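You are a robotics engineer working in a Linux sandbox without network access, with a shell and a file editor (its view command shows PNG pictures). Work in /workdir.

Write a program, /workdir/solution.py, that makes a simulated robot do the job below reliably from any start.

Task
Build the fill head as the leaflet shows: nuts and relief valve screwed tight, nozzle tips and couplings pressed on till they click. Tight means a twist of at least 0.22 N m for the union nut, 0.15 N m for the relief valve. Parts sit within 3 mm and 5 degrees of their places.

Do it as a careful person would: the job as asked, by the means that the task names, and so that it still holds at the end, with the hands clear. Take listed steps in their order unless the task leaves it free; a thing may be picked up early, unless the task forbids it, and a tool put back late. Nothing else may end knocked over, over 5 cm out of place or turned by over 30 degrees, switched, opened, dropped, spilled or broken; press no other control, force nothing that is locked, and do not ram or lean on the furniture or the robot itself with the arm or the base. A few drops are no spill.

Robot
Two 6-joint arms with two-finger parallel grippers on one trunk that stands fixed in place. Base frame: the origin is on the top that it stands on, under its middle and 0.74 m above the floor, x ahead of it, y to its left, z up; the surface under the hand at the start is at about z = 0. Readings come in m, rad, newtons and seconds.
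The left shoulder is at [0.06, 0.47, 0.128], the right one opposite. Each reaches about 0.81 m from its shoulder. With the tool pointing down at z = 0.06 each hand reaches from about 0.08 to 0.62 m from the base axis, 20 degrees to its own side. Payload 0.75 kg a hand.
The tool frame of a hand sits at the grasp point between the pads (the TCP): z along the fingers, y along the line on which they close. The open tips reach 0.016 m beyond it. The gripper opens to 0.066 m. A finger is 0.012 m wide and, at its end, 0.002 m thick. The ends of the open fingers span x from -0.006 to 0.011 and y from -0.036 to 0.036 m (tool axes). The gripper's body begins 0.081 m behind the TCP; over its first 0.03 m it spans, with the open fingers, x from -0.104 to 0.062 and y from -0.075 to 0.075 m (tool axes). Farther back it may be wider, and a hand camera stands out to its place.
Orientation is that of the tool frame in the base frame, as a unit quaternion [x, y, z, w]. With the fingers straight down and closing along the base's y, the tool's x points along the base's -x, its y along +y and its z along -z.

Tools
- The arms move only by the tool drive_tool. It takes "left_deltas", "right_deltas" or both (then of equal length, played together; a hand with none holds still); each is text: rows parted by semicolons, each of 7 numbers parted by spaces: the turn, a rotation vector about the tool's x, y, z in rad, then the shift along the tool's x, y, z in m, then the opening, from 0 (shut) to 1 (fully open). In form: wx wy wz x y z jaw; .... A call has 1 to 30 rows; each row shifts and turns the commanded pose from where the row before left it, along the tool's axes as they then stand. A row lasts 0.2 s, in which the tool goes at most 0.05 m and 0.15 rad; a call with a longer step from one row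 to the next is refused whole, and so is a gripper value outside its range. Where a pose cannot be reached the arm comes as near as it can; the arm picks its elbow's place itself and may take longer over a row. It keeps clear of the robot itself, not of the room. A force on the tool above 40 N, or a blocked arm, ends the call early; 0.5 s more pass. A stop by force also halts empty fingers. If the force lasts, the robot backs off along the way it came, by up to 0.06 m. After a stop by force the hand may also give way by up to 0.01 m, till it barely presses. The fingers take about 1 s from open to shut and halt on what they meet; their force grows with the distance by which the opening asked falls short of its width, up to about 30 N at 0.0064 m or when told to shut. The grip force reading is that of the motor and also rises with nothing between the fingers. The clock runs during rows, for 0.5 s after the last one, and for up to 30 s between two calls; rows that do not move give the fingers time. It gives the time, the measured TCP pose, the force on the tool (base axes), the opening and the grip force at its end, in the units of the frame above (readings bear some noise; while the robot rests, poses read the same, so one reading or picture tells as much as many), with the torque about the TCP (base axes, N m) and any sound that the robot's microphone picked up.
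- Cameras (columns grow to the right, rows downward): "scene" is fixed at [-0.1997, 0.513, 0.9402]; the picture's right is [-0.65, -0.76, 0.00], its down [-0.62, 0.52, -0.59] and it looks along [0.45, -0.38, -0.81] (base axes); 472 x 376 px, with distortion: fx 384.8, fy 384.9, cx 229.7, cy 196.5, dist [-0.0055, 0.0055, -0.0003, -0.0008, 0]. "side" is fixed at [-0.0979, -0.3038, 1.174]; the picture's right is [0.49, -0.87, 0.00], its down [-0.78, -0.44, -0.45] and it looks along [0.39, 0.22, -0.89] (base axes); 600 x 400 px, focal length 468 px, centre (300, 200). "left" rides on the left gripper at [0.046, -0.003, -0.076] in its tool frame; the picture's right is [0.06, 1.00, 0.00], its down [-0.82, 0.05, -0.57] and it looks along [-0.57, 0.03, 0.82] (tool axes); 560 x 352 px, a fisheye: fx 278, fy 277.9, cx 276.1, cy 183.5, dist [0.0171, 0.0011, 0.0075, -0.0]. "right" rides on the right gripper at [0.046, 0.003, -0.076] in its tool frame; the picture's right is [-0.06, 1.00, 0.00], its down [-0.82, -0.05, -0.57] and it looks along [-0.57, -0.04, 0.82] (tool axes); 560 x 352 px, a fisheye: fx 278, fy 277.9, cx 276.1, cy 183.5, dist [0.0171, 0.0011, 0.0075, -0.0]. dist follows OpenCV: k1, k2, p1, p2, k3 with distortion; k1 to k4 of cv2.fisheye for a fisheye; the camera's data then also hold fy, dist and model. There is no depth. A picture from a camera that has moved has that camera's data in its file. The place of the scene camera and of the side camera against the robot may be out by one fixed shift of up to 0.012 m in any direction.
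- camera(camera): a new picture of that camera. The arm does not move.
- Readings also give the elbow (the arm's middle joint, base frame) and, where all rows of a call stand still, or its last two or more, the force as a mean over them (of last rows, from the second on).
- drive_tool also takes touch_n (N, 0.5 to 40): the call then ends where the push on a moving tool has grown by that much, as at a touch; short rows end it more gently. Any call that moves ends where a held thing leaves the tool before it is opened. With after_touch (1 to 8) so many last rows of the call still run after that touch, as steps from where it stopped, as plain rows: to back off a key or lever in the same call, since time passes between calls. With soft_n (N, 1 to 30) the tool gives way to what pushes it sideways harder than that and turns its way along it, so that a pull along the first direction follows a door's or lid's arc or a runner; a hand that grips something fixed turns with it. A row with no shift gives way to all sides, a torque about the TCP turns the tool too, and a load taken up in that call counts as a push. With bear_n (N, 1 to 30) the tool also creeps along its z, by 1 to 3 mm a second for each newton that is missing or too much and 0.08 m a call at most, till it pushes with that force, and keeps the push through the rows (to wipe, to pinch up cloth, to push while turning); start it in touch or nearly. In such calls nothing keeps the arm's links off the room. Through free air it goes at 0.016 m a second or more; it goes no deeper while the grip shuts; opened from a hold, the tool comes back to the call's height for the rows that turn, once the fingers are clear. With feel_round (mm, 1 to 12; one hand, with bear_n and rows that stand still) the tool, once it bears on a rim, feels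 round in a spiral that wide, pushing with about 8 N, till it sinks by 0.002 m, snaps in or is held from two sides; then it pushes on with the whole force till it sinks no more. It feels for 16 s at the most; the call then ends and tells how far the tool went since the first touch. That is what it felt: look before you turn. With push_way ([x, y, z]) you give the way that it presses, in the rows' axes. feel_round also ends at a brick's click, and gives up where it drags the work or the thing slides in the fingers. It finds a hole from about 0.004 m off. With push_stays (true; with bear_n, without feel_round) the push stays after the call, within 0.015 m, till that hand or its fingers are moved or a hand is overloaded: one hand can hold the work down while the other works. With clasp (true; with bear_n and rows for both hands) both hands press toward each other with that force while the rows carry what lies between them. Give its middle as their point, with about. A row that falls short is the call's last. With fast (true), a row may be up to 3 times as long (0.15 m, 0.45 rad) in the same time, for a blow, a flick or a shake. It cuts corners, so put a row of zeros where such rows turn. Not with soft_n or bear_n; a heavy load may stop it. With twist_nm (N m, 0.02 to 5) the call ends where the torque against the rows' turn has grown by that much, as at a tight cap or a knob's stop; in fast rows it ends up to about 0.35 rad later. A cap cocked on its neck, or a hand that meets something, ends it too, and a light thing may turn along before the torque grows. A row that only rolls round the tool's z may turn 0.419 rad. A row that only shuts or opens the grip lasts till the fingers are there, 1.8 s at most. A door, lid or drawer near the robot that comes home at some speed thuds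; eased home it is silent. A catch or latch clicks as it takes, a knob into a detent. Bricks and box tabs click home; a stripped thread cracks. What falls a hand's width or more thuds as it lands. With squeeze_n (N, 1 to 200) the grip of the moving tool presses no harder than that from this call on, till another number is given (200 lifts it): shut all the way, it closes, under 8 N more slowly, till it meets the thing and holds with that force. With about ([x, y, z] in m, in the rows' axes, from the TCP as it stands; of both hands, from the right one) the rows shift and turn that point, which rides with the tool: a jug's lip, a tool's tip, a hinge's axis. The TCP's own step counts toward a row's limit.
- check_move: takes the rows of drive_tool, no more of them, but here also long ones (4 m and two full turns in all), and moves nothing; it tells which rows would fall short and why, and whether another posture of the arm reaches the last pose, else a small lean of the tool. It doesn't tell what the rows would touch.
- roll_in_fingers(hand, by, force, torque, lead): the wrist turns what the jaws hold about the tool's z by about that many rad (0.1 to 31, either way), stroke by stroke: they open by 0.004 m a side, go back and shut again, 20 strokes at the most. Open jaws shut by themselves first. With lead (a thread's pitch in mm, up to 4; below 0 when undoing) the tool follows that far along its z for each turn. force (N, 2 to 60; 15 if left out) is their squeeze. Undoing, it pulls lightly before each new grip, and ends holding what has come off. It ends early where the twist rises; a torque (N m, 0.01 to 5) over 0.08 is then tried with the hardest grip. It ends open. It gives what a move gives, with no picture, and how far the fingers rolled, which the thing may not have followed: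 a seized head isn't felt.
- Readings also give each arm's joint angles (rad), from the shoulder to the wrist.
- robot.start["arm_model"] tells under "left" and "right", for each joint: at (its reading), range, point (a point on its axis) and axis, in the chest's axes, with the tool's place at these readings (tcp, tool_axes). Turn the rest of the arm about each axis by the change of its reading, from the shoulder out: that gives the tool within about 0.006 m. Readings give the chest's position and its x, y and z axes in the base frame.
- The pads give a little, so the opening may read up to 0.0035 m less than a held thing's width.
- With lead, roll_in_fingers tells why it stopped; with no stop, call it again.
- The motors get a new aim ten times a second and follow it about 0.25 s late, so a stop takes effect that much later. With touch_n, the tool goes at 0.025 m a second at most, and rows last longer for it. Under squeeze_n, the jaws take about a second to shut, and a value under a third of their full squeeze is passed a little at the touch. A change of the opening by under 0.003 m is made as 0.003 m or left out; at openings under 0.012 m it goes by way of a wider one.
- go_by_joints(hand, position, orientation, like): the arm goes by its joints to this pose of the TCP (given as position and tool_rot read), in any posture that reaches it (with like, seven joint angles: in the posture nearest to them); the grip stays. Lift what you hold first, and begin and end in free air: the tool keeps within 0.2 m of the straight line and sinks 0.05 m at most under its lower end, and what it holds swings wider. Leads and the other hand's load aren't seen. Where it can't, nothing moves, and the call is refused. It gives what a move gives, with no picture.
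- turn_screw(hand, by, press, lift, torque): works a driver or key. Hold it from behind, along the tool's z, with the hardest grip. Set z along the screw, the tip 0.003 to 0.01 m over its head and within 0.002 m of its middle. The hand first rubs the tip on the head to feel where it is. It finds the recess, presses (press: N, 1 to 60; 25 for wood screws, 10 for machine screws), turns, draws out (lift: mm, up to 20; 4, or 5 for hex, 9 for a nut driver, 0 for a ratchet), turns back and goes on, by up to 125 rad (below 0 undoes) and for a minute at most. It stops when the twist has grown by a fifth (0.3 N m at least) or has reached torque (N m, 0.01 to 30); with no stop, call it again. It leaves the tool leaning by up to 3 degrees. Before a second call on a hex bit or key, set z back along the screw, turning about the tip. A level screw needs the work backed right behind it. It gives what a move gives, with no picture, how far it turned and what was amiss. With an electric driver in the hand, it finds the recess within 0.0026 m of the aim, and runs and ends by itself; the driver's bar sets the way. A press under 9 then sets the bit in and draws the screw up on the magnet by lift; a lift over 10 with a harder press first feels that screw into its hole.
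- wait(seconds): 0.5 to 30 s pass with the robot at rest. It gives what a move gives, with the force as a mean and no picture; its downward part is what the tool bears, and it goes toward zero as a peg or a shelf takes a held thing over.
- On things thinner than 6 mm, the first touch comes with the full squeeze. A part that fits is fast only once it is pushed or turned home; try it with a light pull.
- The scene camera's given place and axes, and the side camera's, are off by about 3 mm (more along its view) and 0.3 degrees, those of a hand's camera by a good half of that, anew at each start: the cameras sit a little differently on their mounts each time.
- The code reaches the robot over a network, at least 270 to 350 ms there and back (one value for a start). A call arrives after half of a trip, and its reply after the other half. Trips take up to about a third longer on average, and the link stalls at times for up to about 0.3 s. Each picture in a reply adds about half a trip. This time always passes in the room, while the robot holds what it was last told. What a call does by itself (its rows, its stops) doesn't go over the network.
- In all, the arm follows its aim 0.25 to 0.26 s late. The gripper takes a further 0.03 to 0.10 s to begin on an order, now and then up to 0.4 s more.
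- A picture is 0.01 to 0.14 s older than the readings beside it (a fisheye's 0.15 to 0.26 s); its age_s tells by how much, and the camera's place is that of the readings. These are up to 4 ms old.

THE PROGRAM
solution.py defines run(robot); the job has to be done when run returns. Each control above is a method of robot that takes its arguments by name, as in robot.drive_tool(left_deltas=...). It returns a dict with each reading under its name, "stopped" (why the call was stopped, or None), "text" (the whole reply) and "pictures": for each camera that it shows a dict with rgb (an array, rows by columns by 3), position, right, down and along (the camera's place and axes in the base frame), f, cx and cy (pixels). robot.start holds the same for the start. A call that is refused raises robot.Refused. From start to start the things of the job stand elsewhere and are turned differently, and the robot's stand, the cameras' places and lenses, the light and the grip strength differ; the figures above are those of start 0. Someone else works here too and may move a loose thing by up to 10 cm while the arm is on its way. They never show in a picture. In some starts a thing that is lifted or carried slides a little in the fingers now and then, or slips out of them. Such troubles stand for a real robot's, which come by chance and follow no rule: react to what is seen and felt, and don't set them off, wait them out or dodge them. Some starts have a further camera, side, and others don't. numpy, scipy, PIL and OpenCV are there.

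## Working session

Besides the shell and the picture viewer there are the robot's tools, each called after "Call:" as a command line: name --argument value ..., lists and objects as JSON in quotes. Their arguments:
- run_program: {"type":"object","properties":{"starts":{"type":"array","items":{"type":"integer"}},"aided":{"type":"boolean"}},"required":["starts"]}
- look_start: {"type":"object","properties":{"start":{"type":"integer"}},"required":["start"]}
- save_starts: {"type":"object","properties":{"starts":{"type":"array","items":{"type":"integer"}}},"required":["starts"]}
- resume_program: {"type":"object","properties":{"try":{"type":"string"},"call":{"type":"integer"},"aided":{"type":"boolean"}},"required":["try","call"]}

Start 0 reads:
t: 0.0
left_position: [0.3154, 0.4725, 0.3314]
left_tool_rot: [0.002, 1.0, -0.001, -0.003]
left_force: [0.1, -0.3, -0.7]
left_moment: [0.01, -0.01, 0.0]
left_gripper_width: 0.0661
left_grip_force: 0.2
left_joint angles: [-0.01, -0.283, 0.0, 1.52, 0.002, 1.913, -0.014]
left_elbow: [0.0329, 0.4703, 0.4328]
right_position: [0.3957, -0.4698, 0.2043]
right_tool_rot: [0.001, 1.0, 0.0, -0.005]
right_force: [1.0, 0.0, 0.0]
right_moment: [-0.02, -0.01, -0.01]
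right_gripper_width: 0.0661
right_grip_force: 0.0
right_joint angles: [0.002, -0.066, 0.0, 1.73, 0.0, 1.492, 0.003]
right_elbow: [0.0991, -0.47, 0.4309]
chest position: [-0.0, 0.0001, 0.1281]
chest axes: [[1.0, 0.0, 0.0], [0.0, 1.0, 0.0], [0.0, 0.0, 1.0]]
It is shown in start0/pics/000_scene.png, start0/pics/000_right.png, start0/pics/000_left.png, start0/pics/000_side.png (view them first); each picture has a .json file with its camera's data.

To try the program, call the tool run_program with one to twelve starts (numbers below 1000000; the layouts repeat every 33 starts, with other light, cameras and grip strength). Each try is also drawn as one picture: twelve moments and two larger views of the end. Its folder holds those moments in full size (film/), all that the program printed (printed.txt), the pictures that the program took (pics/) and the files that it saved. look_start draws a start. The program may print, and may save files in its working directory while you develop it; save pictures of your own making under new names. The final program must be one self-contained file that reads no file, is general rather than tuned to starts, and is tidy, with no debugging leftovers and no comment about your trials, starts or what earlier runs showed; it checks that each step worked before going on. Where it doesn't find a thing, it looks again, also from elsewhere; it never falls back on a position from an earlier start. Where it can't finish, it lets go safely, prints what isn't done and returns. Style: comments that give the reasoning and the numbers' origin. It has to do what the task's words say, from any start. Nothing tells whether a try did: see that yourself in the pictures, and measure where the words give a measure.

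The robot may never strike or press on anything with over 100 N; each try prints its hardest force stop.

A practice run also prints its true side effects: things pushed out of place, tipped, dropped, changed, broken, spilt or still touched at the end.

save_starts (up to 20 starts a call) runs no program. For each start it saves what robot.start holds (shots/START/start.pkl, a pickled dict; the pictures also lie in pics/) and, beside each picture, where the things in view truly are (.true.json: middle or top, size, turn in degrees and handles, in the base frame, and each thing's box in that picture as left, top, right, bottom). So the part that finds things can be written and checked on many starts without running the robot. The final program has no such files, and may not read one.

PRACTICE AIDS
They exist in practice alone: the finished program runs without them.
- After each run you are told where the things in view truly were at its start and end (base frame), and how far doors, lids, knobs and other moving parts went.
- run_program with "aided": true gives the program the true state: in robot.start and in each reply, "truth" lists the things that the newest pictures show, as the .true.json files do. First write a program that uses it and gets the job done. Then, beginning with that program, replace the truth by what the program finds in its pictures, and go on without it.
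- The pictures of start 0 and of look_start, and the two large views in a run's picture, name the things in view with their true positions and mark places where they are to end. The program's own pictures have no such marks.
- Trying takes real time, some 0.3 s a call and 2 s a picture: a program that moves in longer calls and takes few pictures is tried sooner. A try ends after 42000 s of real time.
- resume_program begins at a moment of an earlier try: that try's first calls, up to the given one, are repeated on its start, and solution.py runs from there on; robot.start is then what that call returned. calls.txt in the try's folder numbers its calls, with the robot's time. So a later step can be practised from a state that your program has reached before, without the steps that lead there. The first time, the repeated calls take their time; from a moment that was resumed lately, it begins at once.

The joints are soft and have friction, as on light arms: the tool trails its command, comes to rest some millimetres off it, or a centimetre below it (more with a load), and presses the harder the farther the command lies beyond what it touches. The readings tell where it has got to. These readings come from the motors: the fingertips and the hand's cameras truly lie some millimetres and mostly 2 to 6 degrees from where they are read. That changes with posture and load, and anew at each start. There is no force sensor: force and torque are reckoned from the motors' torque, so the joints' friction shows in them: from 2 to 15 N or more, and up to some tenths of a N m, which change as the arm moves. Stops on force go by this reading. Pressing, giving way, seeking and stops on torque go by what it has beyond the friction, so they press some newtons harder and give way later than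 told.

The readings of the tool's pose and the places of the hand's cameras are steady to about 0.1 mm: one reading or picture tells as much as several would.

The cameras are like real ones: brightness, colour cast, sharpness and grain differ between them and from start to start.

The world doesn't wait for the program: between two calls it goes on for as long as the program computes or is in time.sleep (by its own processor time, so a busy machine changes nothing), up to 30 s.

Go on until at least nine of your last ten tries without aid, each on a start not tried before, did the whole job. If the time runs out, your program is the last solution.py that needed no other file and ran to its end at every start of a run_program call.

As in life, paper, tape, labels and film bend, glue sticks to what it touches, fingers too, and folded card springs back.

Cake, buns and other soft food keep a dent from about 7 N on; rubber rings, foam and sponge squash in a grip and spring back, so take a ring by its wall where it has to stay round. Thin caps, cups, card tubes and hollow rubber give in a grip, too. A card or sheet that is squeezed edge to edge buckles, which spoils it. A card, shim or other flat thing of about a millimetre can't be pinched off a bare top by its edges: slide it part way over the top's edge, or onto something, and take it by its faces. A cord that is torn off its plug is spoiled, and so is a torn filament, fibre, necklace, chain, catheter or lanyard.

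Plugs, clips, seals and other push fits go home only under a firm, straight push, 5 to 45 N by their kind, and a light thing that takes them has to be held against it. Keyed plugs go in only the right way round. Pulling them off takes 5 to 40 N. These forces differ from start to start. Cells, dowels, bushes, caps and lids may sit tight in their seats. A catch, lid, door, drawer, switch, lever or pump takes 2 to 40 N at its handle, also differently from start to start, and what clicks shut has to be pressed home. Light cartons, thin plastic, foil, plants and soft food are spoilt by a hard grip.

```bash
cd /workdir; ls -laR . | head -60; for f in start0/pics/*.json; do echo $f; cat $f; echo; done; nproc; free -g; python3 -V; python3 -m pip list 2>/dev/null
```

```text
.:
total 16
drwxr-xr-x  4 agent agent 4096 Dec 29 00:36 .
drwxr-xr-x 22 root  root  4096 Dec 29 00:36 ..
drwxr-xr-x  2 agent agent 4096 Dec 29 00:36 pics
drwxr-xr-x  3 agent agent 4096 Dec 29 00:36 start0

./pics:
total 8
drwxr-xr-x 2 agent agent 4096 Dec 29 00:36 .
drwxr-xr-x 4 agent agent 4096 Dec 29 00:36 ..

./start0:
total 12
drwxr-xr-x 3 agent agent 4096 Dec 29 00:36 .
drwxr-xr-x 4 agent agent 4096 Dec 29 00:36 ..
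drwxr-xr-x 2 agent agent 4096 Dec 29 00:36 pics

./start0/pics:
total 1072
drwxr-xr-x 2 agent agent   4096 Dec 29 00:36 .
drwxr-xr-x 3 agent agent   4096 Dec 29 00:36 ..
-rw-r--r-- 1 agent agent    272 Jan  1  1970 000_left.json
-rw-r--r-- 1 agent agent 253512 Jan  1  1970 000_left.png
-rw-r--r-- 1 agent agent    274 Jan  1  1970 000_right.json
-rw-r--r-- 1 agent agent 220611 Jan  1  1970 000_right.png
-rw-r--r-- 1 agent agent    277 Jan  1  1970 000_scene.json
-rw-r--r-- 1 agent agent 239832 Jan  1  1970 000_scene.png
-rw-r--r-- 1 agent agent    199 Jan  1  1970 000_side.json
-rw-r--r-- 1 agent agent 355622 Jan  1  1970 000_side.png
start0/pics/000_left.json
{"position": [0.2695, 0.4698, 0.4078], "right": [-0.0556, 0.9984, -0.0026], "down": [0.8206, 0.0472, 0.5695], "along": [0.5688, 0.0296, -0.8219], "f": 278.0, "cx": 276.1, "cy": 183.5, "fy": 277.9, "dist": [0.0171, 0.0011, 0.0075, -0.0], "model": "fisheye", "age_s": 0.168}
start0/pics/000_right.json
{"position": [0.3502, -0.4676, 0.2809], "right": [0.0625, 0.9981, -0.0016], "down": [0.8225, -0.0506, 0.5665], "along": [0.5652, -0.0367, -0.8241], "f": 278.0, "cx": 276.1, "cy": 183.5, "fy": 277.9, "dist": [0.0171, 0.0011, 0.0075, -0.0], "model": "fisheye", "age_s": 0.256}
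start0/pics/000_scene.json
{"position": [-0.1997, 0.513, 0.9402], "right": [-0.6489, -0.7609, 0.0], "down": [-0.6151, 0.5245, -0.5887], "along": [0.448, -0.382, -0.8083], "f": 384.8, "cx": 229.7, "cy": 196.5, "fy": 384.9, "dist": [-0.0055, 0.0055, -0.0003, -0.0008, 0], "model": "radial", "age_s": 0.052}
start0/pics/000_side.json
{"position": [-0.0979, -0.3038, 1.174], "right": [0.4938, -0.8696, 0.0], "down": [-0.7764, -0.4409, -0.4503], "along": [0.3916, 0.2224, -0.8929], "f": 468.1, "cx": 300.0, "cy": 200.0, "age_s": 0.029}
2
               total        used        free      shared  buff/cache   available
Mem:               3           0           3           0           0           3
Swap:              0           0           0
Python 3.13.15
```

View /workdir/start0/pics/000_scene.png

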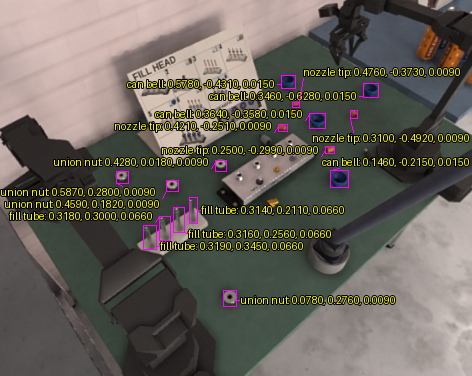

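View /workdir/start0/pics/000_side.png

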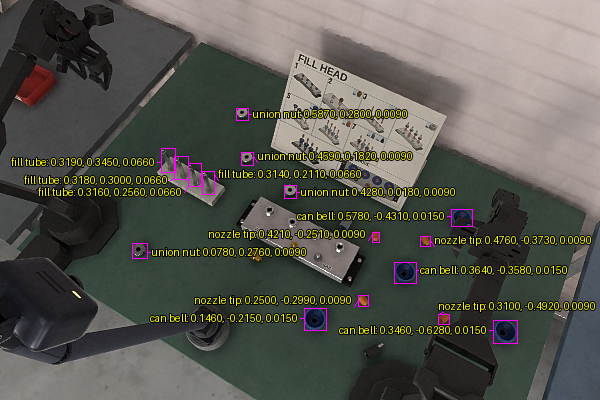

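View /workdir/start0/pics/000_left.png

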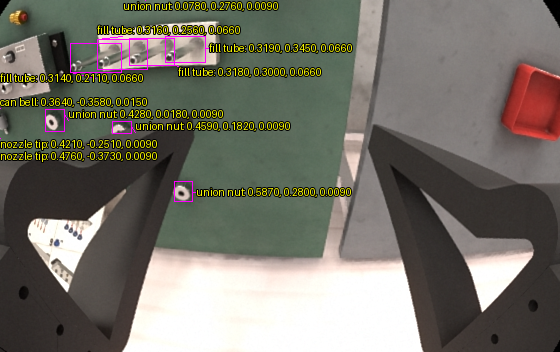

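View /workdir/start0/pics/000_right.png

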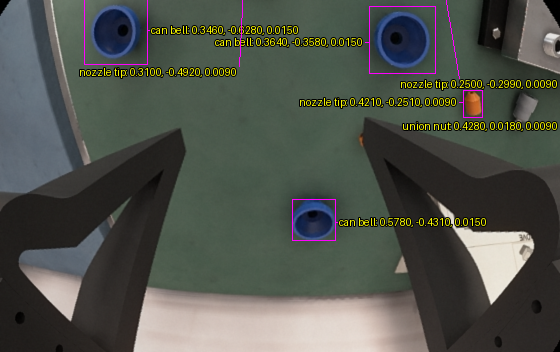

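Call:
save_starts --starts '[0,1,2,3,4,5,6,7,8,9,10,11,12,13,14,15,16,17,18,19]'

```text
shots/0: start.pkl, pics/000_scene.true.json, pics/000_right.true.json, pics/000_left.true.json, pics/000_side.true.json
shots/1: start.pkl, pics/000_scene.true.json, pics/000_right.true.json, pics/000_left.true.json, pics/000_side.true.json
shots/2: start.pkl, pics/000_scene.true.json, pics/000_right.true.json, pics/000_left.true.json, pics/000_side.true.json
shots/3: start.pkl, pics/000_scene.true.json, pics/000_right.true.json, pics/000_left.true.json, pics/000_side.true.json
shots/4: start.pkl, pics/000_scene.true.json, pics/000_right.true.json, pics/000_left.true.json, pics/000_side.true.json
shots/5: start.pkl, pics/000_scene.true.json, pics/000_right.true.json, pics/000_left.true.json, pics/000_side.true.json
shots/6: start.pkl, pics/000_scene.true.json, pics/000_right.true.json, pics/000_left.true.json, pics/000_side.true.json
shots/7: start.pkl, pics/000_scene.true.json, pics/000_right.true.json, pics/000_left.true.json, pics/000_side.true.json
shots/8: start.pkl, pics/000_scene.true.json, pics/000_right.true.json, pics/000_left.true.json, pics/000_side.true.json
shots/9: start.pkl, pics/000_scene.true.json, pics/000_right.true.json, pics/000_left.true.json, pics/000_side.true.json
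shots/10: start.pkl, pics/000_scene.true.json, pics/000_right.true.json, pics/000_left.true.json, pics/000_side.true.json
shots/11: start.pkl, pics/000_scene.true.json, pics/000_right.true.json, pics/000_left.true.json, pics/000_side.true.json
shots/12: start.pkl, pics/000_scene.true.json, pics/000_right.true.json, pics/000_left.true.json, pics/000_side.true.json
shots/13: start.pkl, pics/000_scene.true.json, pics/000_right.true.json, pics/000_left.true.json, pics/000_side.true.json
shots/14: start.pkl, pics/000_scene.true.json, pics/000_right.true.json, pics/000_left.true.json, pics/000_side.true.json
shots/15: start.pkl, pics/000_scene.true.json, pics/000_right.true.json, pics/000_left.true.json, pics/000_side.true.json
shots/16: start.pkl, pics/000_scene.true.json, pics/000_right.true.json, pics/000_left.true.json, pics/000_side.true.json
shots/17: start.pkl, pics/000_scene.true.json, pics/000_right.true.json, pics/000_left.true.json, pics/000_side.true.json
shots/18: start.pkl, pics/000_scene.true.json, pics/000_right.true.json, pics/000_left.true.json, pics/000_side.true.json
shots/19: start.pkl, pics/000_scene.true.json, pics/000_right.true.json, pics/000_left.true.json, pics/000_side.true.json
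```

```bash
cd /workdir; ls -R shots | head -40; python3 -c "
import numpy, scipy, cv2, PIL; print(numpy.__version__, scipy.__version__, cv2.__version__, PIL.__version__)"; which gcc g++ cc; python3 -c "import torch" ; python3 -c "import sklearn"; python3 -c "import matplotlib"
```

```text
shots:
0
1
10
11
12
13
14
15
16
17
18
19
2
3
4
5
6
7
8
9

shots/0:
pics
start.pkl

shots/0/pics:
000_left.json
000_left.png
000_left.true.json
000_right.json
000_right.png
000_right.true.json
000_scene.json
000_scene.png
000_scene.true.json
000_side.json
000_side.png
000_side.true.json

2.3.5 1.16.1 4.12.0 12.3.0which: no gcc in (/usr/local/sbin:/usr/local/bin:/usr/sbin:/usr/bin:/sbin:/bin)
which: no g++ in (/usr/local/sbin:/usr/local/bin:/usr/sbin:/usr/bin:/sbin:/bin)
which: no cc in (/usr/local/sbin:/usr/local/bin:/usr/sbin:/usr/bin:/sbin:/bin)
Traceback (most recent call last):
  File "<string>", line 1, in <module>
    import torch
ModuleNotFoundError: No module named 'torch'
Traceback (most recent call last):
  File "<string>", line 1, in <module>
    import sklearn
ModuleNotFoundError: No module named 'sklearn'
Traceback (most recent call last):
  File "<string>", line 1, in <module>
    import matplotlib
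ModuleNotFoundError: No module named 'matplotlib'
```

```bash
cd /workdir; for c in scene side left right; do echo $c; cat shots/0/pics/000_$c.true.json; echo; done; python3 -c "
import pickle
s=pickle.load(open('shots/0/start.pkl','rb'))
for k,v in s.items():
    if k=='pictures':
        for c,p in v.items(): print(c,{a:(b if a!='rgb' else b.shape) for a,b in p.items()})
    else: print(k,':',v)
"
```

```text
scene
{"time_s": 0.0, "things": [{"name": "fill tube", "centre": [0.319, 0.345, 0.066], "size": [0.021, 0.021, 0.112], "yaw": -92.0, "tilt": 0, "foot_top_z": [0.01, 0.122], "box": [143, 225, 156, 249]}, {"name": "can bell", "centre": [0.364, -0.358, 0.015], "size": [0.052, 0.052, 0.03], "yaw": 137.0, "tilt": 0, "foot_top_z": [0.0, 0.03], "box": [309, 113, 325, 128]}, {"name": "fill tube", "centre": [0.318, 0.3, 0.066], "size": [0.021, 0.021, 0.112], "yaw": -92.0, "tilt": 0, "foot_top_z": [0.01, 0.122], "box": [159, 216, 170, 240]}, {"name": "can bell", "centre": [0.578, -0.431, 0.015], "size": [0.052, 0.052, 0.03], "yaw": -54.0, "tilt": 0, "foot_top_z": [0.0, 0.03], "box": [281, 75, 295, 88]}, {"name": "fill tube", "centre": [0.316, 0.256, 0.066], "size": [0.021, 0.021, 0.112], "yaw": -92.0, "tilt": 0, "foot_top_z": [0.01, 0.122], "box": [173, 207, 184, 232]}, {"name": "can bell", "centre": [0.346, -0.628, 0.015], "size": [0.052, 0.052, 0.03], "yaw": -25.0, "tilt": 0, "foot_top_z": [0.0, 0.03], "box": [363, 83, 378, 97]}, {"name": "fill tube", "centre": [0.314, 0.211, 0.066], "size": [0.021, 0.021, 0.112], "yaw": -92.0, "tilt": 0, "foot_top_z": [0.01, 0.122], "box": [189, 197, 197, 223]}, {"name": "can bell", "centre": [0.146, -0.215, 0.015], "size": [0.052, 0.052, 0.03], "yaw": 42.0, "tilt": 0, "foot_top_z": [0.0, 0.03], "box": [330, 170, 348, 187]}, {"name": "union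 nut", "centre": [0.078, 0.276, 0.009], "size": [0.034, 0.034, 0.018], "yaw": -59.0, "tilt": 0, "foot_top_z": [0.0, 0.018], "box": [223, 290, 236, 306]}, {"name": "nozzle tip", "centre": [0.31, -0.492, 0.009], "size": [0.018, 0.018, 0.024], "yaw": -25.0, "tilt": 90, "foot_top_z": [0.0, 0.018], "box": [350, 110, 357, 118]}, {"name": "union nut", "centre": [0.428, 0.018, 0.009], "size": [0.034, 0.034, 0.018], "yaw": -163.0, "tilt": 0, "foot_top_z": [0.0, 0.018], "box": [215, 160, 226, 171]}, {"name": "nozzle tip", "centre": [0.421, -0.251, 0.009], "size": [0.018, 0.018, 0.024], "yaw": -155.0, "tilt": 90, "foot_top_z": [0.0, 0.018], "box": [278, 124, 287, 131]}, {"name": "union nut", "centre": [0.587, 0.28, 0.009], "size": [0.034, 0.034, 0.018], "yaw": 36.0, "tilt": 0, "foot_top_z": [0.0, 0.018], "box": [116, 171, 128, 183]}, {"name": "nozzle tip", "centre": [0.25, -0.299, 0.009], "size": [0.018, 0.018, 0.024], "yaw": -113.0, "tilt": 90, "foot_top_z": [0.0, 0.018], "box": [325, 146, 334, 153]}, {"name": "union nut", "centre": [0.459, 0.182, 0.009], "size": [0.034, 0.034, 0.018], "yaw": -136.0, "tilt": 0, "foot_top_z": [0.0, 0.018], "box": [166, 180, 178, 191]}, {"name": "nozzle tip", "centre": [0.476, -0.373, 0.009], "size": [0.018, 0.018, 0.024], "yaw": -123.0, "tilt": 90, "foot_top_z": [0.0, 0.018], "box": [292, 102, 299, 107]}]}
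side
{"time_s": 0.0, "things": [{"name": "fill tube", "centre": [0.319, 0.345, 0.066], "size": [0.021, 0.021, 0.112], "yaw": -92.0, "tilt": 0, "foot_top_z": [0.01, 0.122], "box": [161, 148, 175, 172]}, {"name": "can bell", "centre": [0.364, -0.358, 0.015], "size": [0.052, 0.052, 0.03], "yaw": 137.0, "tilt": 0, "foot_top_z": [0.0, 0.03], "box": [394, 262, 416, 283]}, {"name": "fill tube", "centre": [0.318, 0.3, 0.066], "size": [0.021, 0.021, 0.112], "yaw": -92.0, "tilt": 0, "foot_top_z": [0.01, 0.122], "box": [174, 156, 188, 179]}, {"name": "can bell", "centre": [0.578, -0.431, 0.015], "size": [0.052, 0.052, 0.03], "yaw": -54.0, "tilt": 0, "foot_top_z": [0.0, 0.03], "box": [451, 209, 472, 226]}, {"name": "fill tube", "centre": [0.316, 0.256, 0.066], "size": [0.021, 0.021, 0.112], "yaw": -92.0, "tilt": 0, "foot_top_z": [0.01, 0.122], "box": [188, 163, 201, 186]}, {"name": "can bell", "centre": [0.346, -0.628, 0.015], "size": [0.052, 0.052, 0.03], "yaw": -25.0, "tilt": 0, "foot_top_z": [0.0, 0.03], "box": [493, 320, 517, 343]}, {"name": "fill tube", "centre": [0.314, 0.211, 0.066], "size": [0.021, 0.021, 0.112], "yaw": -92.0, "tilt": 0, "foot_top_z": [0.01, 0.122], "box": [202, 171, 214, 194]}, {"name": "can bell", "centre": [0.146, -0.215, 0.015], "size": [0.052, 0.052, 0.03], "yaw": 42.0, "tilt": 0, "foot_top_z": [0.0, 0.03], "box": [304, 308, 326, 330]}, {"name": "union nut", "centre": [0.078, 0.276, 0.009], "size": [0.034, 0.034, 0.018], "yaw": -59.0, "tilt": 0, "foot_top_z": [0.0, 0.018], "box": [132, 243, 147, 258]}, {"name": "nozzle tip", "centre": [0.31, -0.492, 0.009], "size": [0.018, 0.018, 0.024], "yaw": -25.0, "tilt": 90, "foot_top_z": [0.0, 0.018], "box": [438, 314, 449, 324]}, {"name": "union nut", "centre": [0.428, 0.018, 0.009], "size": [0.034, 0.034, 0.018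], "yaw": -163.0, "tilt": 0, "foot_top_z": [0.0, 0.018], "box": [284, 185, 296, 198]}, {"name": "nozzle tip", "centre": [0.421, -0.251, 0.009], "size": [0.018, 0.018, 0.024], "yaw": -155.0, "tilt": 90, "foot_top_z": [0.0, 0.018], "box": [372, 232, 379, 242]}, {"name": "union nut", "centre": [0.587, 0.28, 0.009], "size": [0.034, 0.034, 0.018], "yaw": 36.0, "tilt": 0, "foot_top_z": [0.0, 0.018], "box": [236, 108, 248, 120]}, {"name": "nozzle tip", "centre": [0.25, -0.299, 0.009], "size": [0.018, 0.018, 0.024], "yaw": -113.0, "tilt": 90, "foot_top_z": [0.0, 0.018], "box": [358, 295, 368, 306]}, {"name": "union nut", "centre": [0.459, 0.182, 0.009], "size": [0.034, 0.034, 0.018], "yaw": -136.0, "tilt": 0, "foot_top_z": [0.0, 0.018], "box": [241, 152, 253, 165]}, {"name": "nozzle tip", "centre": [0.476, -0.373, 0.009], "size": [0.018, 0.018, 0.024], "yaw": -123.0, "tilt": 90, "foot_top_z": [0.0, 0.018], "box": [420, 236, 430, 246]}]}
left
{"time_s": 0.0, "things": [{"name": "fill tube", "centre": [0.319, 0.345, 0.066], "size": [0.021, 0.021, 0.112], "yaw": -92.0, "tilt": 0, "foot_top_z": [0.01, 0.122], "box": [165, 36, 205, 62]}, {"name": "can bell", "centre": [0.364, -0.358, 0.015], "size": [0.052, 0.052, 0.03], "yaw": 137.0, "tilt": 0, "foot_top_z": [0.0, 0.03], "box": [-48, 98, -33, 123]}, {"name": "fill tube", "centre": [0.318, 0.3, 0.066], "size": [0.021, 0.021, 0.112], "yaw": -92.0, "tilt": 0, "foot_top_z": [0.01, 0.122], "box": [129, 38, 174, 65]}, {"name": "can bell", "centre": [0.578, -0.431, 0.015], "size": [0.052, 0.052, 0.03], "yaw": -54.0, "tilt": 0, "foot_top_z": [0.0, 0.03]}, {"name": "fill tube", "centre": [0.316, 0.256, 0.066], "size": [0.021, 0.021, 0.112], "yaw": -92.0, "tilt": 0, "foot_top_z": [0.01, 0.122], "box": [97, 39, 147, 69]}, {"name": "can bell",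 "centre": [0.346, -0.628, 0.015], "size": [0.052, 0.052, 0.03], "yaw": -25.0, "tilt": 0, "foot_top_z": [0.0, 0.03]}, {"name": "fill tube", "centre": [0.314, 0.211, 0.066], "size": [0.021, 0.021, 0.112], "yaw": -92.0, "tilt": 0, "foot_top_z": [0.01, 0.122], "box": [70, 43, 121, 72]}, {"name": "can bell", "centre": [0.146, -0.215, 0.015], "size": [0.052, 0.052, 0.03], "yaw": 42.0, "tilt": 0, "foot_top_z": [0.0, 0.03]}, {"name": "union nut", "centre": [0.078, 0.276, 0.009], "size": [0.034, 0.034, 0.018], "yaw": -59.0, "tilt": 0, "foot_top_z": [0.0, 0.018], "box": [123, -129, 168, -92]}, {"name": "nozzle tip", "centre": [0.31, -0.492, 0.009], "size": [0.018, 0.018, 0.024], "yaw": -25.0, "tilt": 90, "foot_top_z": [0.0, 0.018]}, {"name": "union nut", "centre": [0.428, 0.018, 0.009], "size": [0.034, 0.034, 0.018], "yaw": -163.0, "tilt": 0, "foot_top_z": [0.0, 0.018], "box": [45, 109, 64, 131]}, {"name": "nozzle tip", "centre": [0.421, -0.251, 0.009], "size": [0.018, 0.018, 0.024], "yaw": -155.0, "tilt": 90, "foot_top_z": [0.0, 0.018], "box": [-19, 120, -8, 133]}, {"name": "union nut", "centre": [0.587, 0.28, 0.009], "size": [0.034, 0.034, 0.018], "yaw": 36.0, "tilt": 0, "foot_top_z": [0.0, 0.018], "box": [174, 181, 192, 201]}, {"name": "nozzle tip", "centre": [0.25, -0.299, 0.009], "size": [0.018, 0.018, 0.024], "yaw": -113.0, "tilt": 90, "foot_top_z": [0.0, 0.018]}, {"name": "union nut", "centre": [0.459, 0.182, 0.009], "size": [0.034, 0.034, 0.018], "yaw": -136.0, "tilt": 0, "foot_top_z": [0.0, 0.018], "box": [112, 121, 131, 133]}, {"name": "nozzle tip", "centre": [0.476, -0.373, 0.009], "size": [0.018, 0.018, 0.024], "yaw": -123.0, "tilt": 90, "foot_top_z": [0.0, 0.018], "box": [-31, 142, -22, 152]}]}
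right
{"time_s": 0.0, "things": [{"name": "fill tube", "centre": [0.319, 0.345, 0.066], "size": [0.021, 0.021, 0.112], "yaw": -92.0, "tilt": 0, "foot_top_z": [0.01, 0.122]}, {"name": "can bell", "centre": [0.364, -0.358, 0.015], "size": [0.052, 0.052, 0.03], "yaw": 137.0, "tilt": 0, "foot_top_z": [0.0, 0.03], "box": [369, 6, 435, 73]}, {"name": "fill tube", "centre": [0.318, 0.3, 0.066], "size": [0.021, 0.021, 0.112], "yaw": -92.0, "tilt": 0, "foot_top_z": [0.01, 0.122]}, {"name": "can bell", "centre": [0.578, -0.431, 0.015], "size": [0.052, 0.052, 0.03], "yaw": -54.0, "tilt": 0, "foot_top_z": [0.0, 0.03], "box": [292, 199, 335, 240]}, {"name": "fill tube", "centre": [0.316, 0.256, 0.066], "size": [0.021, 0.021, 0.112], "yaw": -92.0, "tilt": 0, "foot_top_z": [0.01, 0.122]}, {"name": "can bell", "centre": [0.346, -0.628, 0.015], "size": [0.052, 0.052, 0.03], "yaw": -25.0, "tilt": 0, "foot_top_z": [0.0, 0.03], "box": [84, -3, 147, 64]}, {"name": "fill tube", "centre": [0.314, 0.211, 0.066], "size": [0.021, 0.021, 0.112], "yaw": -92.0, "tilt": 0, "foot_top_z": [0.01, 0.122]}, {"name": "can bell", "centre": [0.146, -0.215, 0.015], "size": [0.052, 0.052, 0.03], "yaw": 42.0, "tilt": 0, "foot_top_z": [0.0, 0.03]}, {"name": "union nut", "centre": [0.078, 0.276, 0.009], "size": [0.034, 0.034, 0.018], "yaw": -59.0, "tilt": 0, "foot_top_z": [0.0, 0.018]}, {"name": "nozzle tip", "centre": [0.31, -0.492, 0.009], "size": [0.018, 0.018, 0.024], "yaw": -25.0, "tilt": 90, "foot_top_z": [0.0, 0.018], "box": [243, -40, 270, -11]}, {"name": "union nut", "centre": [0.428, 0.018, 0.009], "size": [0.034, 0.034, 0.018], "yaw": -163.0, "tilt": 0, "foot_top_z": [0.0, 0.018], "box": [577, 114, 600, 143]}, {"name": "nozzle tip", "centre": [0.421, -0.251, 0.009], "size": [0.018, 0.018, 0.024], "yaw":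 -155.0, "tilt": 90, "foot_top_z": [0.0, 0.018], "box": [463, 90, 482, 117]}, {"name": "union nut", "centre": [0.587, 0.28, 0.009], "size": [0.034, 0.034, 0.018], "yaw": 36.0, "tilt": 0, "foot_top_z": [0.0, 0.018]}, {"name": "nozzle tip", "centre": [0.25, -0.299, 0.009], "size": [0.018, 0.018, 0.024], "yaw": -113.0, "tilt": 90, "foot_top_z": [0.0, 0.018], "box": [439, -77, 479, -40]}, {"name": "union nut", "centre": [0.459, 0.182, 0.009], "size": [0.034, 0.034, 0.018], "yaw": -136.0, "tilt": 0, "foot_top_z": [0.0, 0.018]}, {"name": "nozzle tip", "centre": [0.476, -0.373, 0.009], "size": [0.018, 0.018, 0.024], "yaw": -123.0, "tilt": 90, "foot_top_z": [0.0, 0.018]}]}
stopped : None
text : t: 0.0
left_position: [0.3154, 0.4725, 0.3314]
left_tool_rot: [0.002, 1.0, -0.001, -0.003]
left_force: [0.1, -0.3, -0.7]
left_moment: [0.01, -0.01, 0.0]
left_gripper_width: 0.0661
left_grip_force: 0.2
left_joint angles: [-0.01, -0.283, 0.0, 1.52, 0.002, 1.913, -0.014]
left_elbow: [0.0329, 0.4703, 0.4328]
right_position: [0.3957, -0.4698, 0.2043]
right_tool_rot: [0.001, 1.0, 0.0, -0.005]
right_force: [1.0, 0.0, 0.0]
right_moment: [-0.02, -0.01, -0.01]
right_gripper_width: 0.0661
right_grip_force: 0.0
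right_joint angles: [0.002, -0.066, 0.0, 1.73, 0.0, 1.492, 0.003]
right_elbow: [0.0991, -0.47, 0.4309]
chest position: [-0.0, 0.0001, 0.1281]
chest axes: [[1.0, 0.0, 0.0], [0.0, 1.0, 0.0], [0.0, 0.0, 1.0]]
t : 0.0
left_position : [0.3154, 0.4725, 0.3314]
left_tool_rot : [0.002, 1.0, -0.001, -0.003]
left_force : [0.1, -0.3, -0.7]
left_moment : [0.01, -0.01, 0.0]
left_gripper_width : 0.0661
left_grip_force : 0.2
left_joint angles : [-0.01, -0.283, 0.0, 1.52, 0.002, 1.913, -0.014]
left_elbow : [0.0329, 0.4703, 0.4328]
right_position : [0.3957, -0.4698, 0.2043]
right_tool_rot : [0.001, 1.0, 0.0, -0.005]
right_force : [1.0, 0.0, 0.0]
right_moment : [-0.02, -0.01, -0.01]
right_gripper_width : 0.0661
right_grip_force : 0.0
right_joint angles : [0.002, -0.066, 0.0, 1.73, 0.0, 1.492, 0.003]
right_elbow : [0.0991, -0.47, 0.4309]
chest position : [-0.0, 0.0001, 0.1281]
chest axes : [[1.0, 0.0, 0.0], [0.0, 1.0, 0.0], [0.0, 0.0, 1.0]]
scene {'position': array([-0.1997,  0.513 ,  0.9402]), 'right': array([-0.6489, -0.7609,  0.    ]), 'down': array([-0.6151,  0.5245, -0.5887]), 'along': array([ 0.448 , -0.382 , -0.8083]), 'f': 384.8, 'cx': 229.7, 'cy': 196.5, 'fy': 384.9, 'dist': array([-0.0055,  0.0055, -0.0003, -0.0008,  0.    ]), 'model': 'radial', 'age_s': 0.052, 'rgb': (376, 472, 3)}
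right {'position': array([ 0.3502, -0.4676,  0.2809]), 'right': array([ 0.0625,  0.9981, -0.0016]), 'down': array([ 0.8225, -0.0506,  0.5665]), 'along': array([ 0.5652, -0.0367, -0.8241]), 'f': 278.0, 'cx': 276.1, 'cy': 183.5, 'fy': 277.9, 'dist': array([ 0.0171,  0.0011,  0.0075, -0.    ]), 'model': 'fisheye', 'age_s': 0.256, 'rgb': (352, 560, 3)}
left {'position': array([0.2695, 0.4698, 0.4078]), 'right': array([-0.0556,  0.9984, -0.0026]), 'down': array([0.8206, 0.0472, 0.5695]), 'along': array([ 0.5688,  0.0296, -0.8219]), 'f': 278.0, 'cx': 276.1, 'cy': 183.5, 'fy': 277.9, 'dist': array([ 0.0171,  0.0011,  0.0075, -0.    ]), 'model': 'fisheye', 'age_s': 0.168, 'rgb': (352, 560, 3)}
side {'position': array([-0.0979, -0.3038,  1.174 ]), 'right': array([ 0.4938, -0.8696,  0.    ]), 'down': array([-0.7764, -0.4409, -0.4503]), 'along': array([ 0.3916,  0.2224, -0.8929]), 'f': 468.1, 'cx': 300.0, 'cy': 200.0, 'age_s': 0.029, 'rgb': (400, 600, 3)}
arm_model : {'left': {'at': [-0.01082, -0.28292, 0.0, 1.51983, 0.00209, 1.91271, -0.01449], 'range': [[-3.05433, 3.05433], [-1.81514, 1.22173], [0.0, 0.0], [0.03491, 3.10669], [-3.05433, 3.05433], [-1.8326, 2.19911], [-3.05433, 3.05433]], 'point': [[0.06, 0.47, -0.048], [0.06, 0.47, 0.0], [0.06, 0.47, 0.0], [0.0334, 0.4697, 0.3047], [0.2224, 0.4717, 0.3703], [0.3169, 0.4728, 0.403], [0.316, 0.4725, 0.2983]], 'axis': [[0.0, 0.0, -1.0], [-0.0107, 0.9999, 0.0], [0.0, 0.0, 0.0], [-0.0107, 0.9999, 0.0], [-0.9447, -0.0102, -0.3277], [-0.0101, 0.9999, -0.002], [0.008, 0.0021, 1.0]], 'slides': [False, False, False, False, False, False, False], 'tcp': [0.3153, 0.4723, 0.2033], 'tool_axes': [[-1.0, 0.0037, 0.0072], [0.0037, 1.0, -0.0021], [-0.0072, -0.0021, -1.0]]}, 'right': {'at': [0.00122, -0.06702, 0.0, 1.72875, -0.00035, 1.49173, 0.00262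], 'range': [[-3.05433, 3.05433], [-1.81514, 1.22173], [0.0, 0.0], [0.03491, 3.10669], [-3.05433, 3.05433], [-1.8326, 2.19911], [-3.05433, 3.05433]], 'point': [[0.06, -0.47, -0.048], [0.06, -0.47, 0.0], [0.06, -0.47, 0.0], [0.0993, -0.47, 0.3033], [0.2985, -0.4697, 0.2852], [0.3981, -0.4696, 0.2761], [0.3968, -0.4696, 0.1713]], 'axis': [[0.0, 0.0, 1.0], [-0.0012, 1.0, 0.0], [0.0, 0.0, 0.0], [-0.0012, 1.0, 0.0], [0.9959, 0.0012, -0.0909], [-0.0012, 1.0, -0.0004], [-0.012, -0.0004, -0.9999]], 'slides': [False, False, False, False, False, False, False], 'tcp': [0.3958, -0.4697, 0.0763], 'tool_axes': [[-0.9999, 0.0023, 0.0112], [0.0023, 1.0, -0.0004], [-0.0112, -0.0004, -0.9999]]}}
```

```bash
cd /workdir; mkdir -p v; python3 -c "
import cv2
for c in ['side','scene']:
    im=cv2.imread(f'shots/0/pics/000_{c}.png')
    cv2.imwrite(f'v/{c}0.png',cv2.resize(im,None,fx=3,fy=3,interpolation=cv2.INTER_CUBIC))
"
```

```text
(no output)
```

View /workdir/v/side0.png

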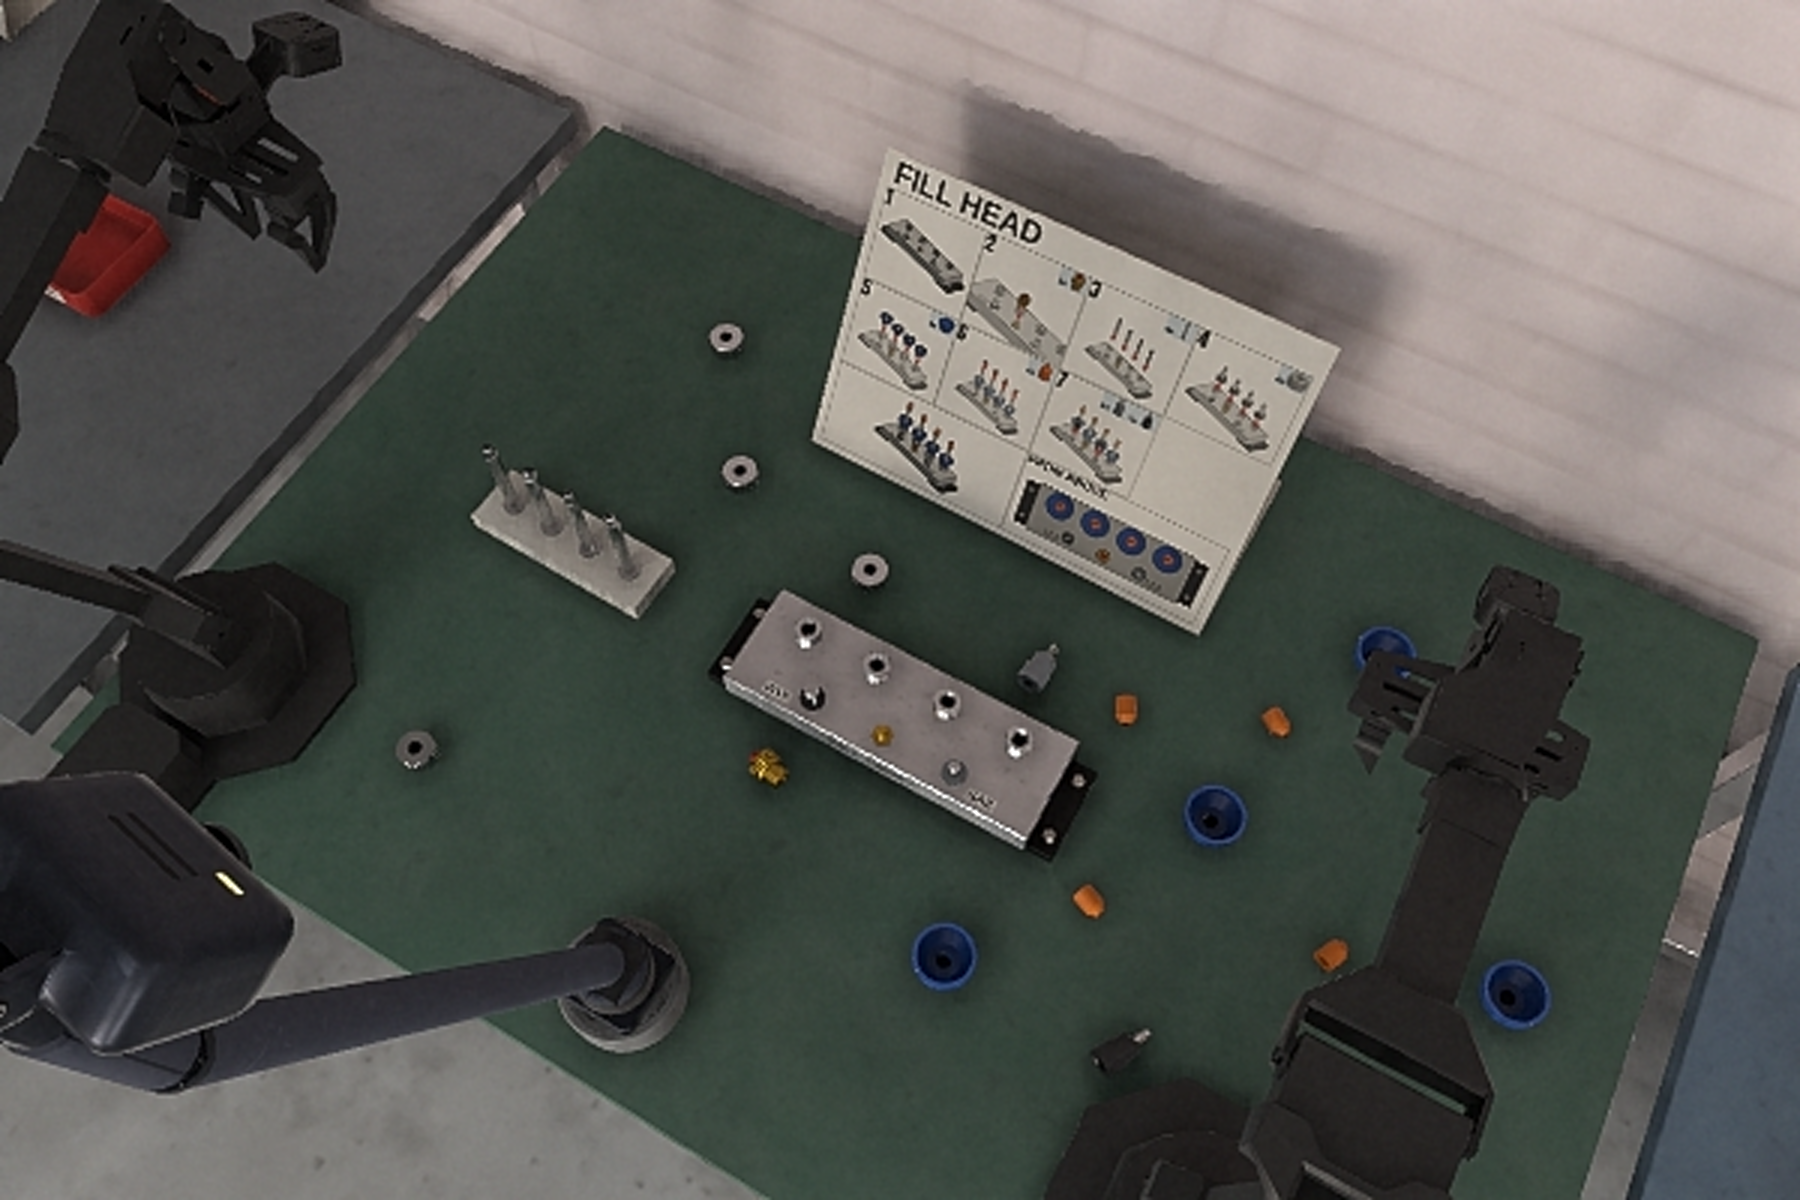

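```bash
cd /workdir; python3 -c "
import cv2, numpy as np, os
ims=[]
for s in range(1,13):
    im=cv2.imread(f'shots/{s}/pics/000_scene.png'); print(s, im.shape, os.path.exists(f'shots/{s}/pics/000_side.png'))
    im=cv2.resize(im,(472,376)); cv2.putText(im,str(s),(5,20),0,0.7,(0,255,255),2); ims.append(im)
cv2.imwrite('v/m.png',np.vstack([np.hstack(ims[i:i+4]) for i in range(0,12,4)]))
"
```

```text
1 (376, 472, 3) True
2 (376, 472, 3) True
3 (376, 472, 3) True
4 (376, 472, 3) True
5 (376, 472, 3) True
6 (376, 472, 3) True
7 (376, 472, 3) True
8 (376, 472, 3) True
9 (376, 472, 3) True
10 (376, 472, 3) True
11 (376, 472, 3) True
12 (376, 472, 3) True
```

View /workdir/v/m.png

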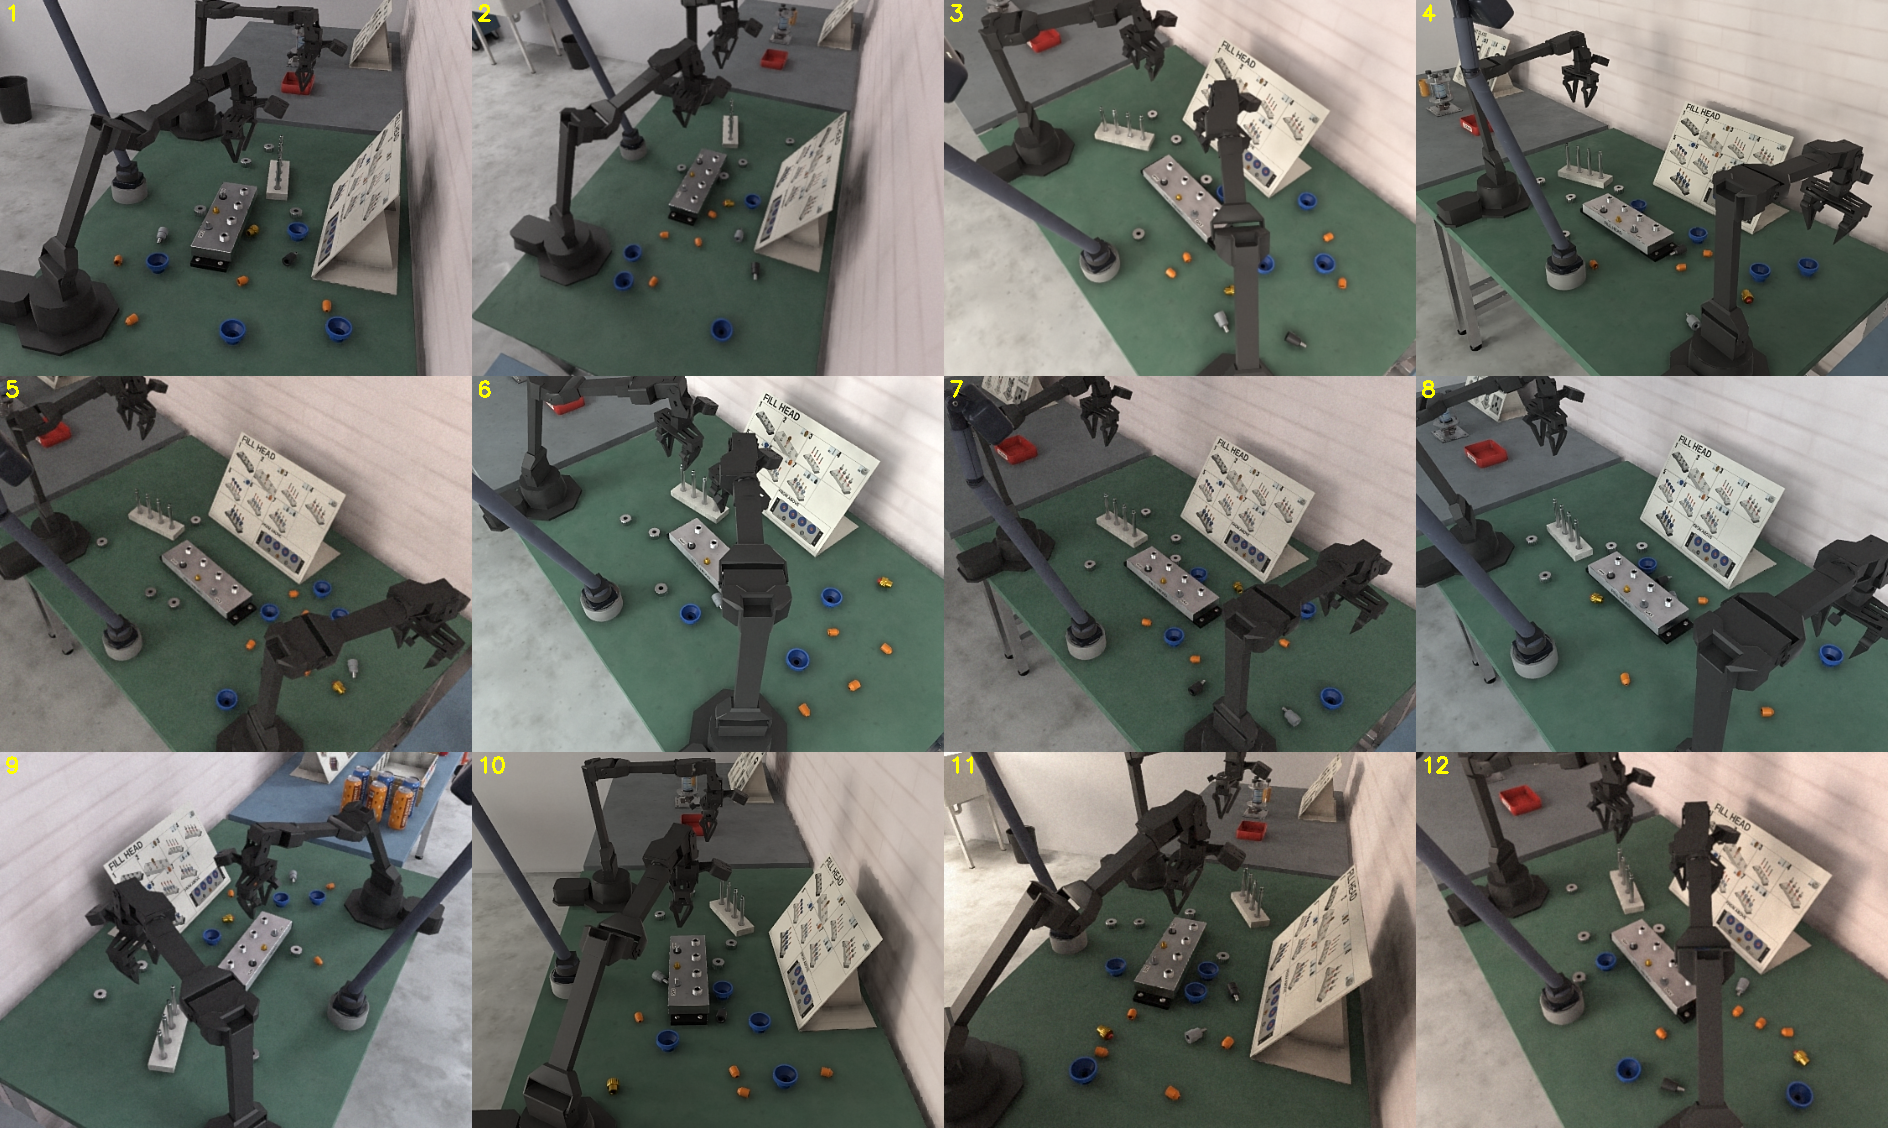

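Call:
save_starts --starts '[20,21,22,23,24,25,26,27,28,29,30,31,32,33,34,35,36,37,38,39]'

```text
shots/20: start.pkl, pics/000_scene.true.json, pics/000_right.true.json, pics/000_left.true.json, pics/000_side.true.json
shots/21: start.pkl, pics/000_scene.true.json, pics/000_right.true.json, pics/000_left.true.json, pics/000_side.true.json
shots/22: start.pkl, pics/000_scene.true.json, pics/000_right.true.json, pics/000_left.true.json, pics/000_side.true.json
shots/23: start.pkl, pics/000_scene.true.json, pics/000_right.true.json, pics/000_left.true.json, pics/000_side.true.json
shots/24: start.pkl, pics/000_scene.true.json, pics/000_right.true.json, pics/000_left.true.json, pics/000_side.true.json
shots/25: start.pkl, pics/000_scene.true.json, pics/000_right.true.json, pics/000_left.true.json, pics/000_side.true.json
shots/26: start.pkl, pics/000_scene.true.json, pics/000_right.true.json, pics/000_left.true.json, pics/000_side.true.json
shots/27: start.pkl, pics/000_scene.true.json, pics/000_right.true.json, pics/000_left.true.json, pics/000_side.true.json
shots/28: start.pkl, pics/000_scene.true.json, pics/000_right.true.json, pics/000_left.true.json, pics/000_side.true.json
shots/29: start.pkl, pics/000_scene.true.json, pics/000_right.true.json, pics/000_left.true.json, pics/000_side.true.json
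shots/30: start.pkl, pics/000_scene.true.json, pics/000_right.true.json, pics/000_left.true.json, pics/000_side.true.json
shots/31: start.pkl, pics/000_scene.true.json, pics/000_right.true.json, pics/000_left.true.json, pics/000_side.true.json
shots/32: start.pkl, pics/000_scene.true.json, pics/000_right.true.json, pics/000_left.true.json, pics/000_side.true.json
shots/33: start.pkl, pics/000_scene.true.json, pics/000_right.true.json, pics/000_left.true.json, pics/000_side.true.json
shots/34: start.pkl, pics/000_scene.true.json, pics/000_right.true.json, pics/000_left.true.json, pics/000_side.true.json
shots/35: start.pkl, pics/000_scene.true.json, pics/000_right.true.json, pics/000_left.true.json, pics/000_side.true.json
shots/36: start.pkl, pics/000_scene.true.json, pics/000_right.true.json, pics/000_left.true.json, pics/000_side.true.json
shots/37: start.pkl, pics/000_scene.true.json, pics/000_right.true.json, pics/000_left.true.json, pics/000_side.true.json
shots/38: start.pkl, pics/000_scene.true.json, pics/000_right.true.json, pics/000_left.true.json, pics/000_side.true.json
shots/39: start.pkl, pics/000_scene.true.json, pics/000_right.true.json, pics/000_left.true.json, pics/000_side.true.json
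```

```bash
cd /workdir; cat > util.py <<'E'
import numpy as np, cv2, pickle, json, os, glob
def load(s): return pickle.load(open(f'/workdir/shots/{s}/start.pkl','rb'))
def truth(s):
    return json.load(open(f'/workdir/shots/{s}/pics/000_scene.true.json'))['things']
def project(p, P):
    P=np.asarray(P,float); sh=P.shape[:-1]; P=P.reshape(-1,3)
    R=np.array([p['right'],p['down'],p['along']],float)
    c=(P-np.array(p['position']))@R.T
    m=p.get('model'); fy=p.get('fy',p['f'])
    if m=='fisheye':
        r=np.hypot(c[:,0],c[:,1])+1e-12; th=np.arctan2(r,c[:,2]); k=p['dist']
        d=th*(1+k[0]*th**2+k[1]*th**4+k[2]*th**6+k[3]*th**8)
        x=c[:,0]/r*d; y=c[:,1]/r*d
    else:
        x=c[:,0]/c[:,2]; y=c[:,1]/c[:,2]
        if m=='radial':
            k1,k2,p1,p2,k3=p['dist']; r2=x*x+y*y; g=1+k1*r2+k2*r2**2+k3*r2**3
            x,y=x*g+2*p1*x*y+p2*(r2+2*x*x), y*g+p1*(r2+2*y*y)+2*p2*x*y
    return np.stack([p['f']*x+p['cx'], fy*y+p['cy']],-1).reshape(sh+(2,))
def topdown(p,z=0.0,x=(-0.1,0.8),y=(-0.8,0.7),res=0.003):
    xs=np.arange(x[1],x[0],-res); ys=np.arange(y[1],y[0],-res)
    X,Y=np.meshgrid(xs,ys,indexing='ij')
    uv=project(p,np.stack([X,Y,X*0+z],-1)).astype(np.float32)
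    return cv2.remap(p['rgb'],uv[...,0],uv[...,1],cv2.INTER_CUBIC)
def grid(ims,n):
    h=max(i.shape[0] for i in ims); w=max(i.shape[1] for i in ims)
    ims=[cv2.copyMakeBorder(i,0,h-i.shape[0],0,w-i.shape[1],cv2.BORDER_CONSTANT) for i in ims]
    ims=list(ims)+[np.zeros_like(ims[0])]*((-len(ims))%n)
    return np.vstack([np.hstack(ims[i:i+n]) for i in range(0,len(ims),n)])
def save(name,rgb): cv2.imwrite('/workdir/v/'+name+'.png',np.ascontiguousarray(rgb[...,::-1]))
E
python3 -c "
from util import *
ims=[]
for s in range(40):
    st=load(s)
    print(s,'side' in st, np.round(st['scene']['position'],2), np.round(st['side']['position'],2) if 'side' in st else None, st['side']['rgb'].shape, round(st['side']['f']), st['left_position'], st['right_position'], st['arm_model']['left']['point'][1],st['arm_model']['right']['point'][1], st['chest position'])
    im=topdown(st['side'],0.01).copy(); cv2.putText(im,str(s),(5,20),0,0.7,(255,255,0),2); ims.append(im)
save('m1',grid(ims[:16],4)); save('m2',grid(ims[16:36],4))
"
```

```text
Traceback (most recent call last):
  File "<string>", line 6, in <module>
    print(s,'side' in st, np.round(st['scene']['position'],2), np.round(st['side']['position'],2) if 'side' in st else None, st['side']['rgb'].shape, round(st['side']['f']), st['left_position'], st['right_position'], st['arm_model']['left']['point'][1],st['arm_model']['right']['point'][1], st['chest position'])
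                                   ~~^^^^^^^^^
KeyError: 'scene'
```

View /workdir/v/m1.png

```text
The path /workdir/v/m1.png does not exist. Please provide a valid path.
```

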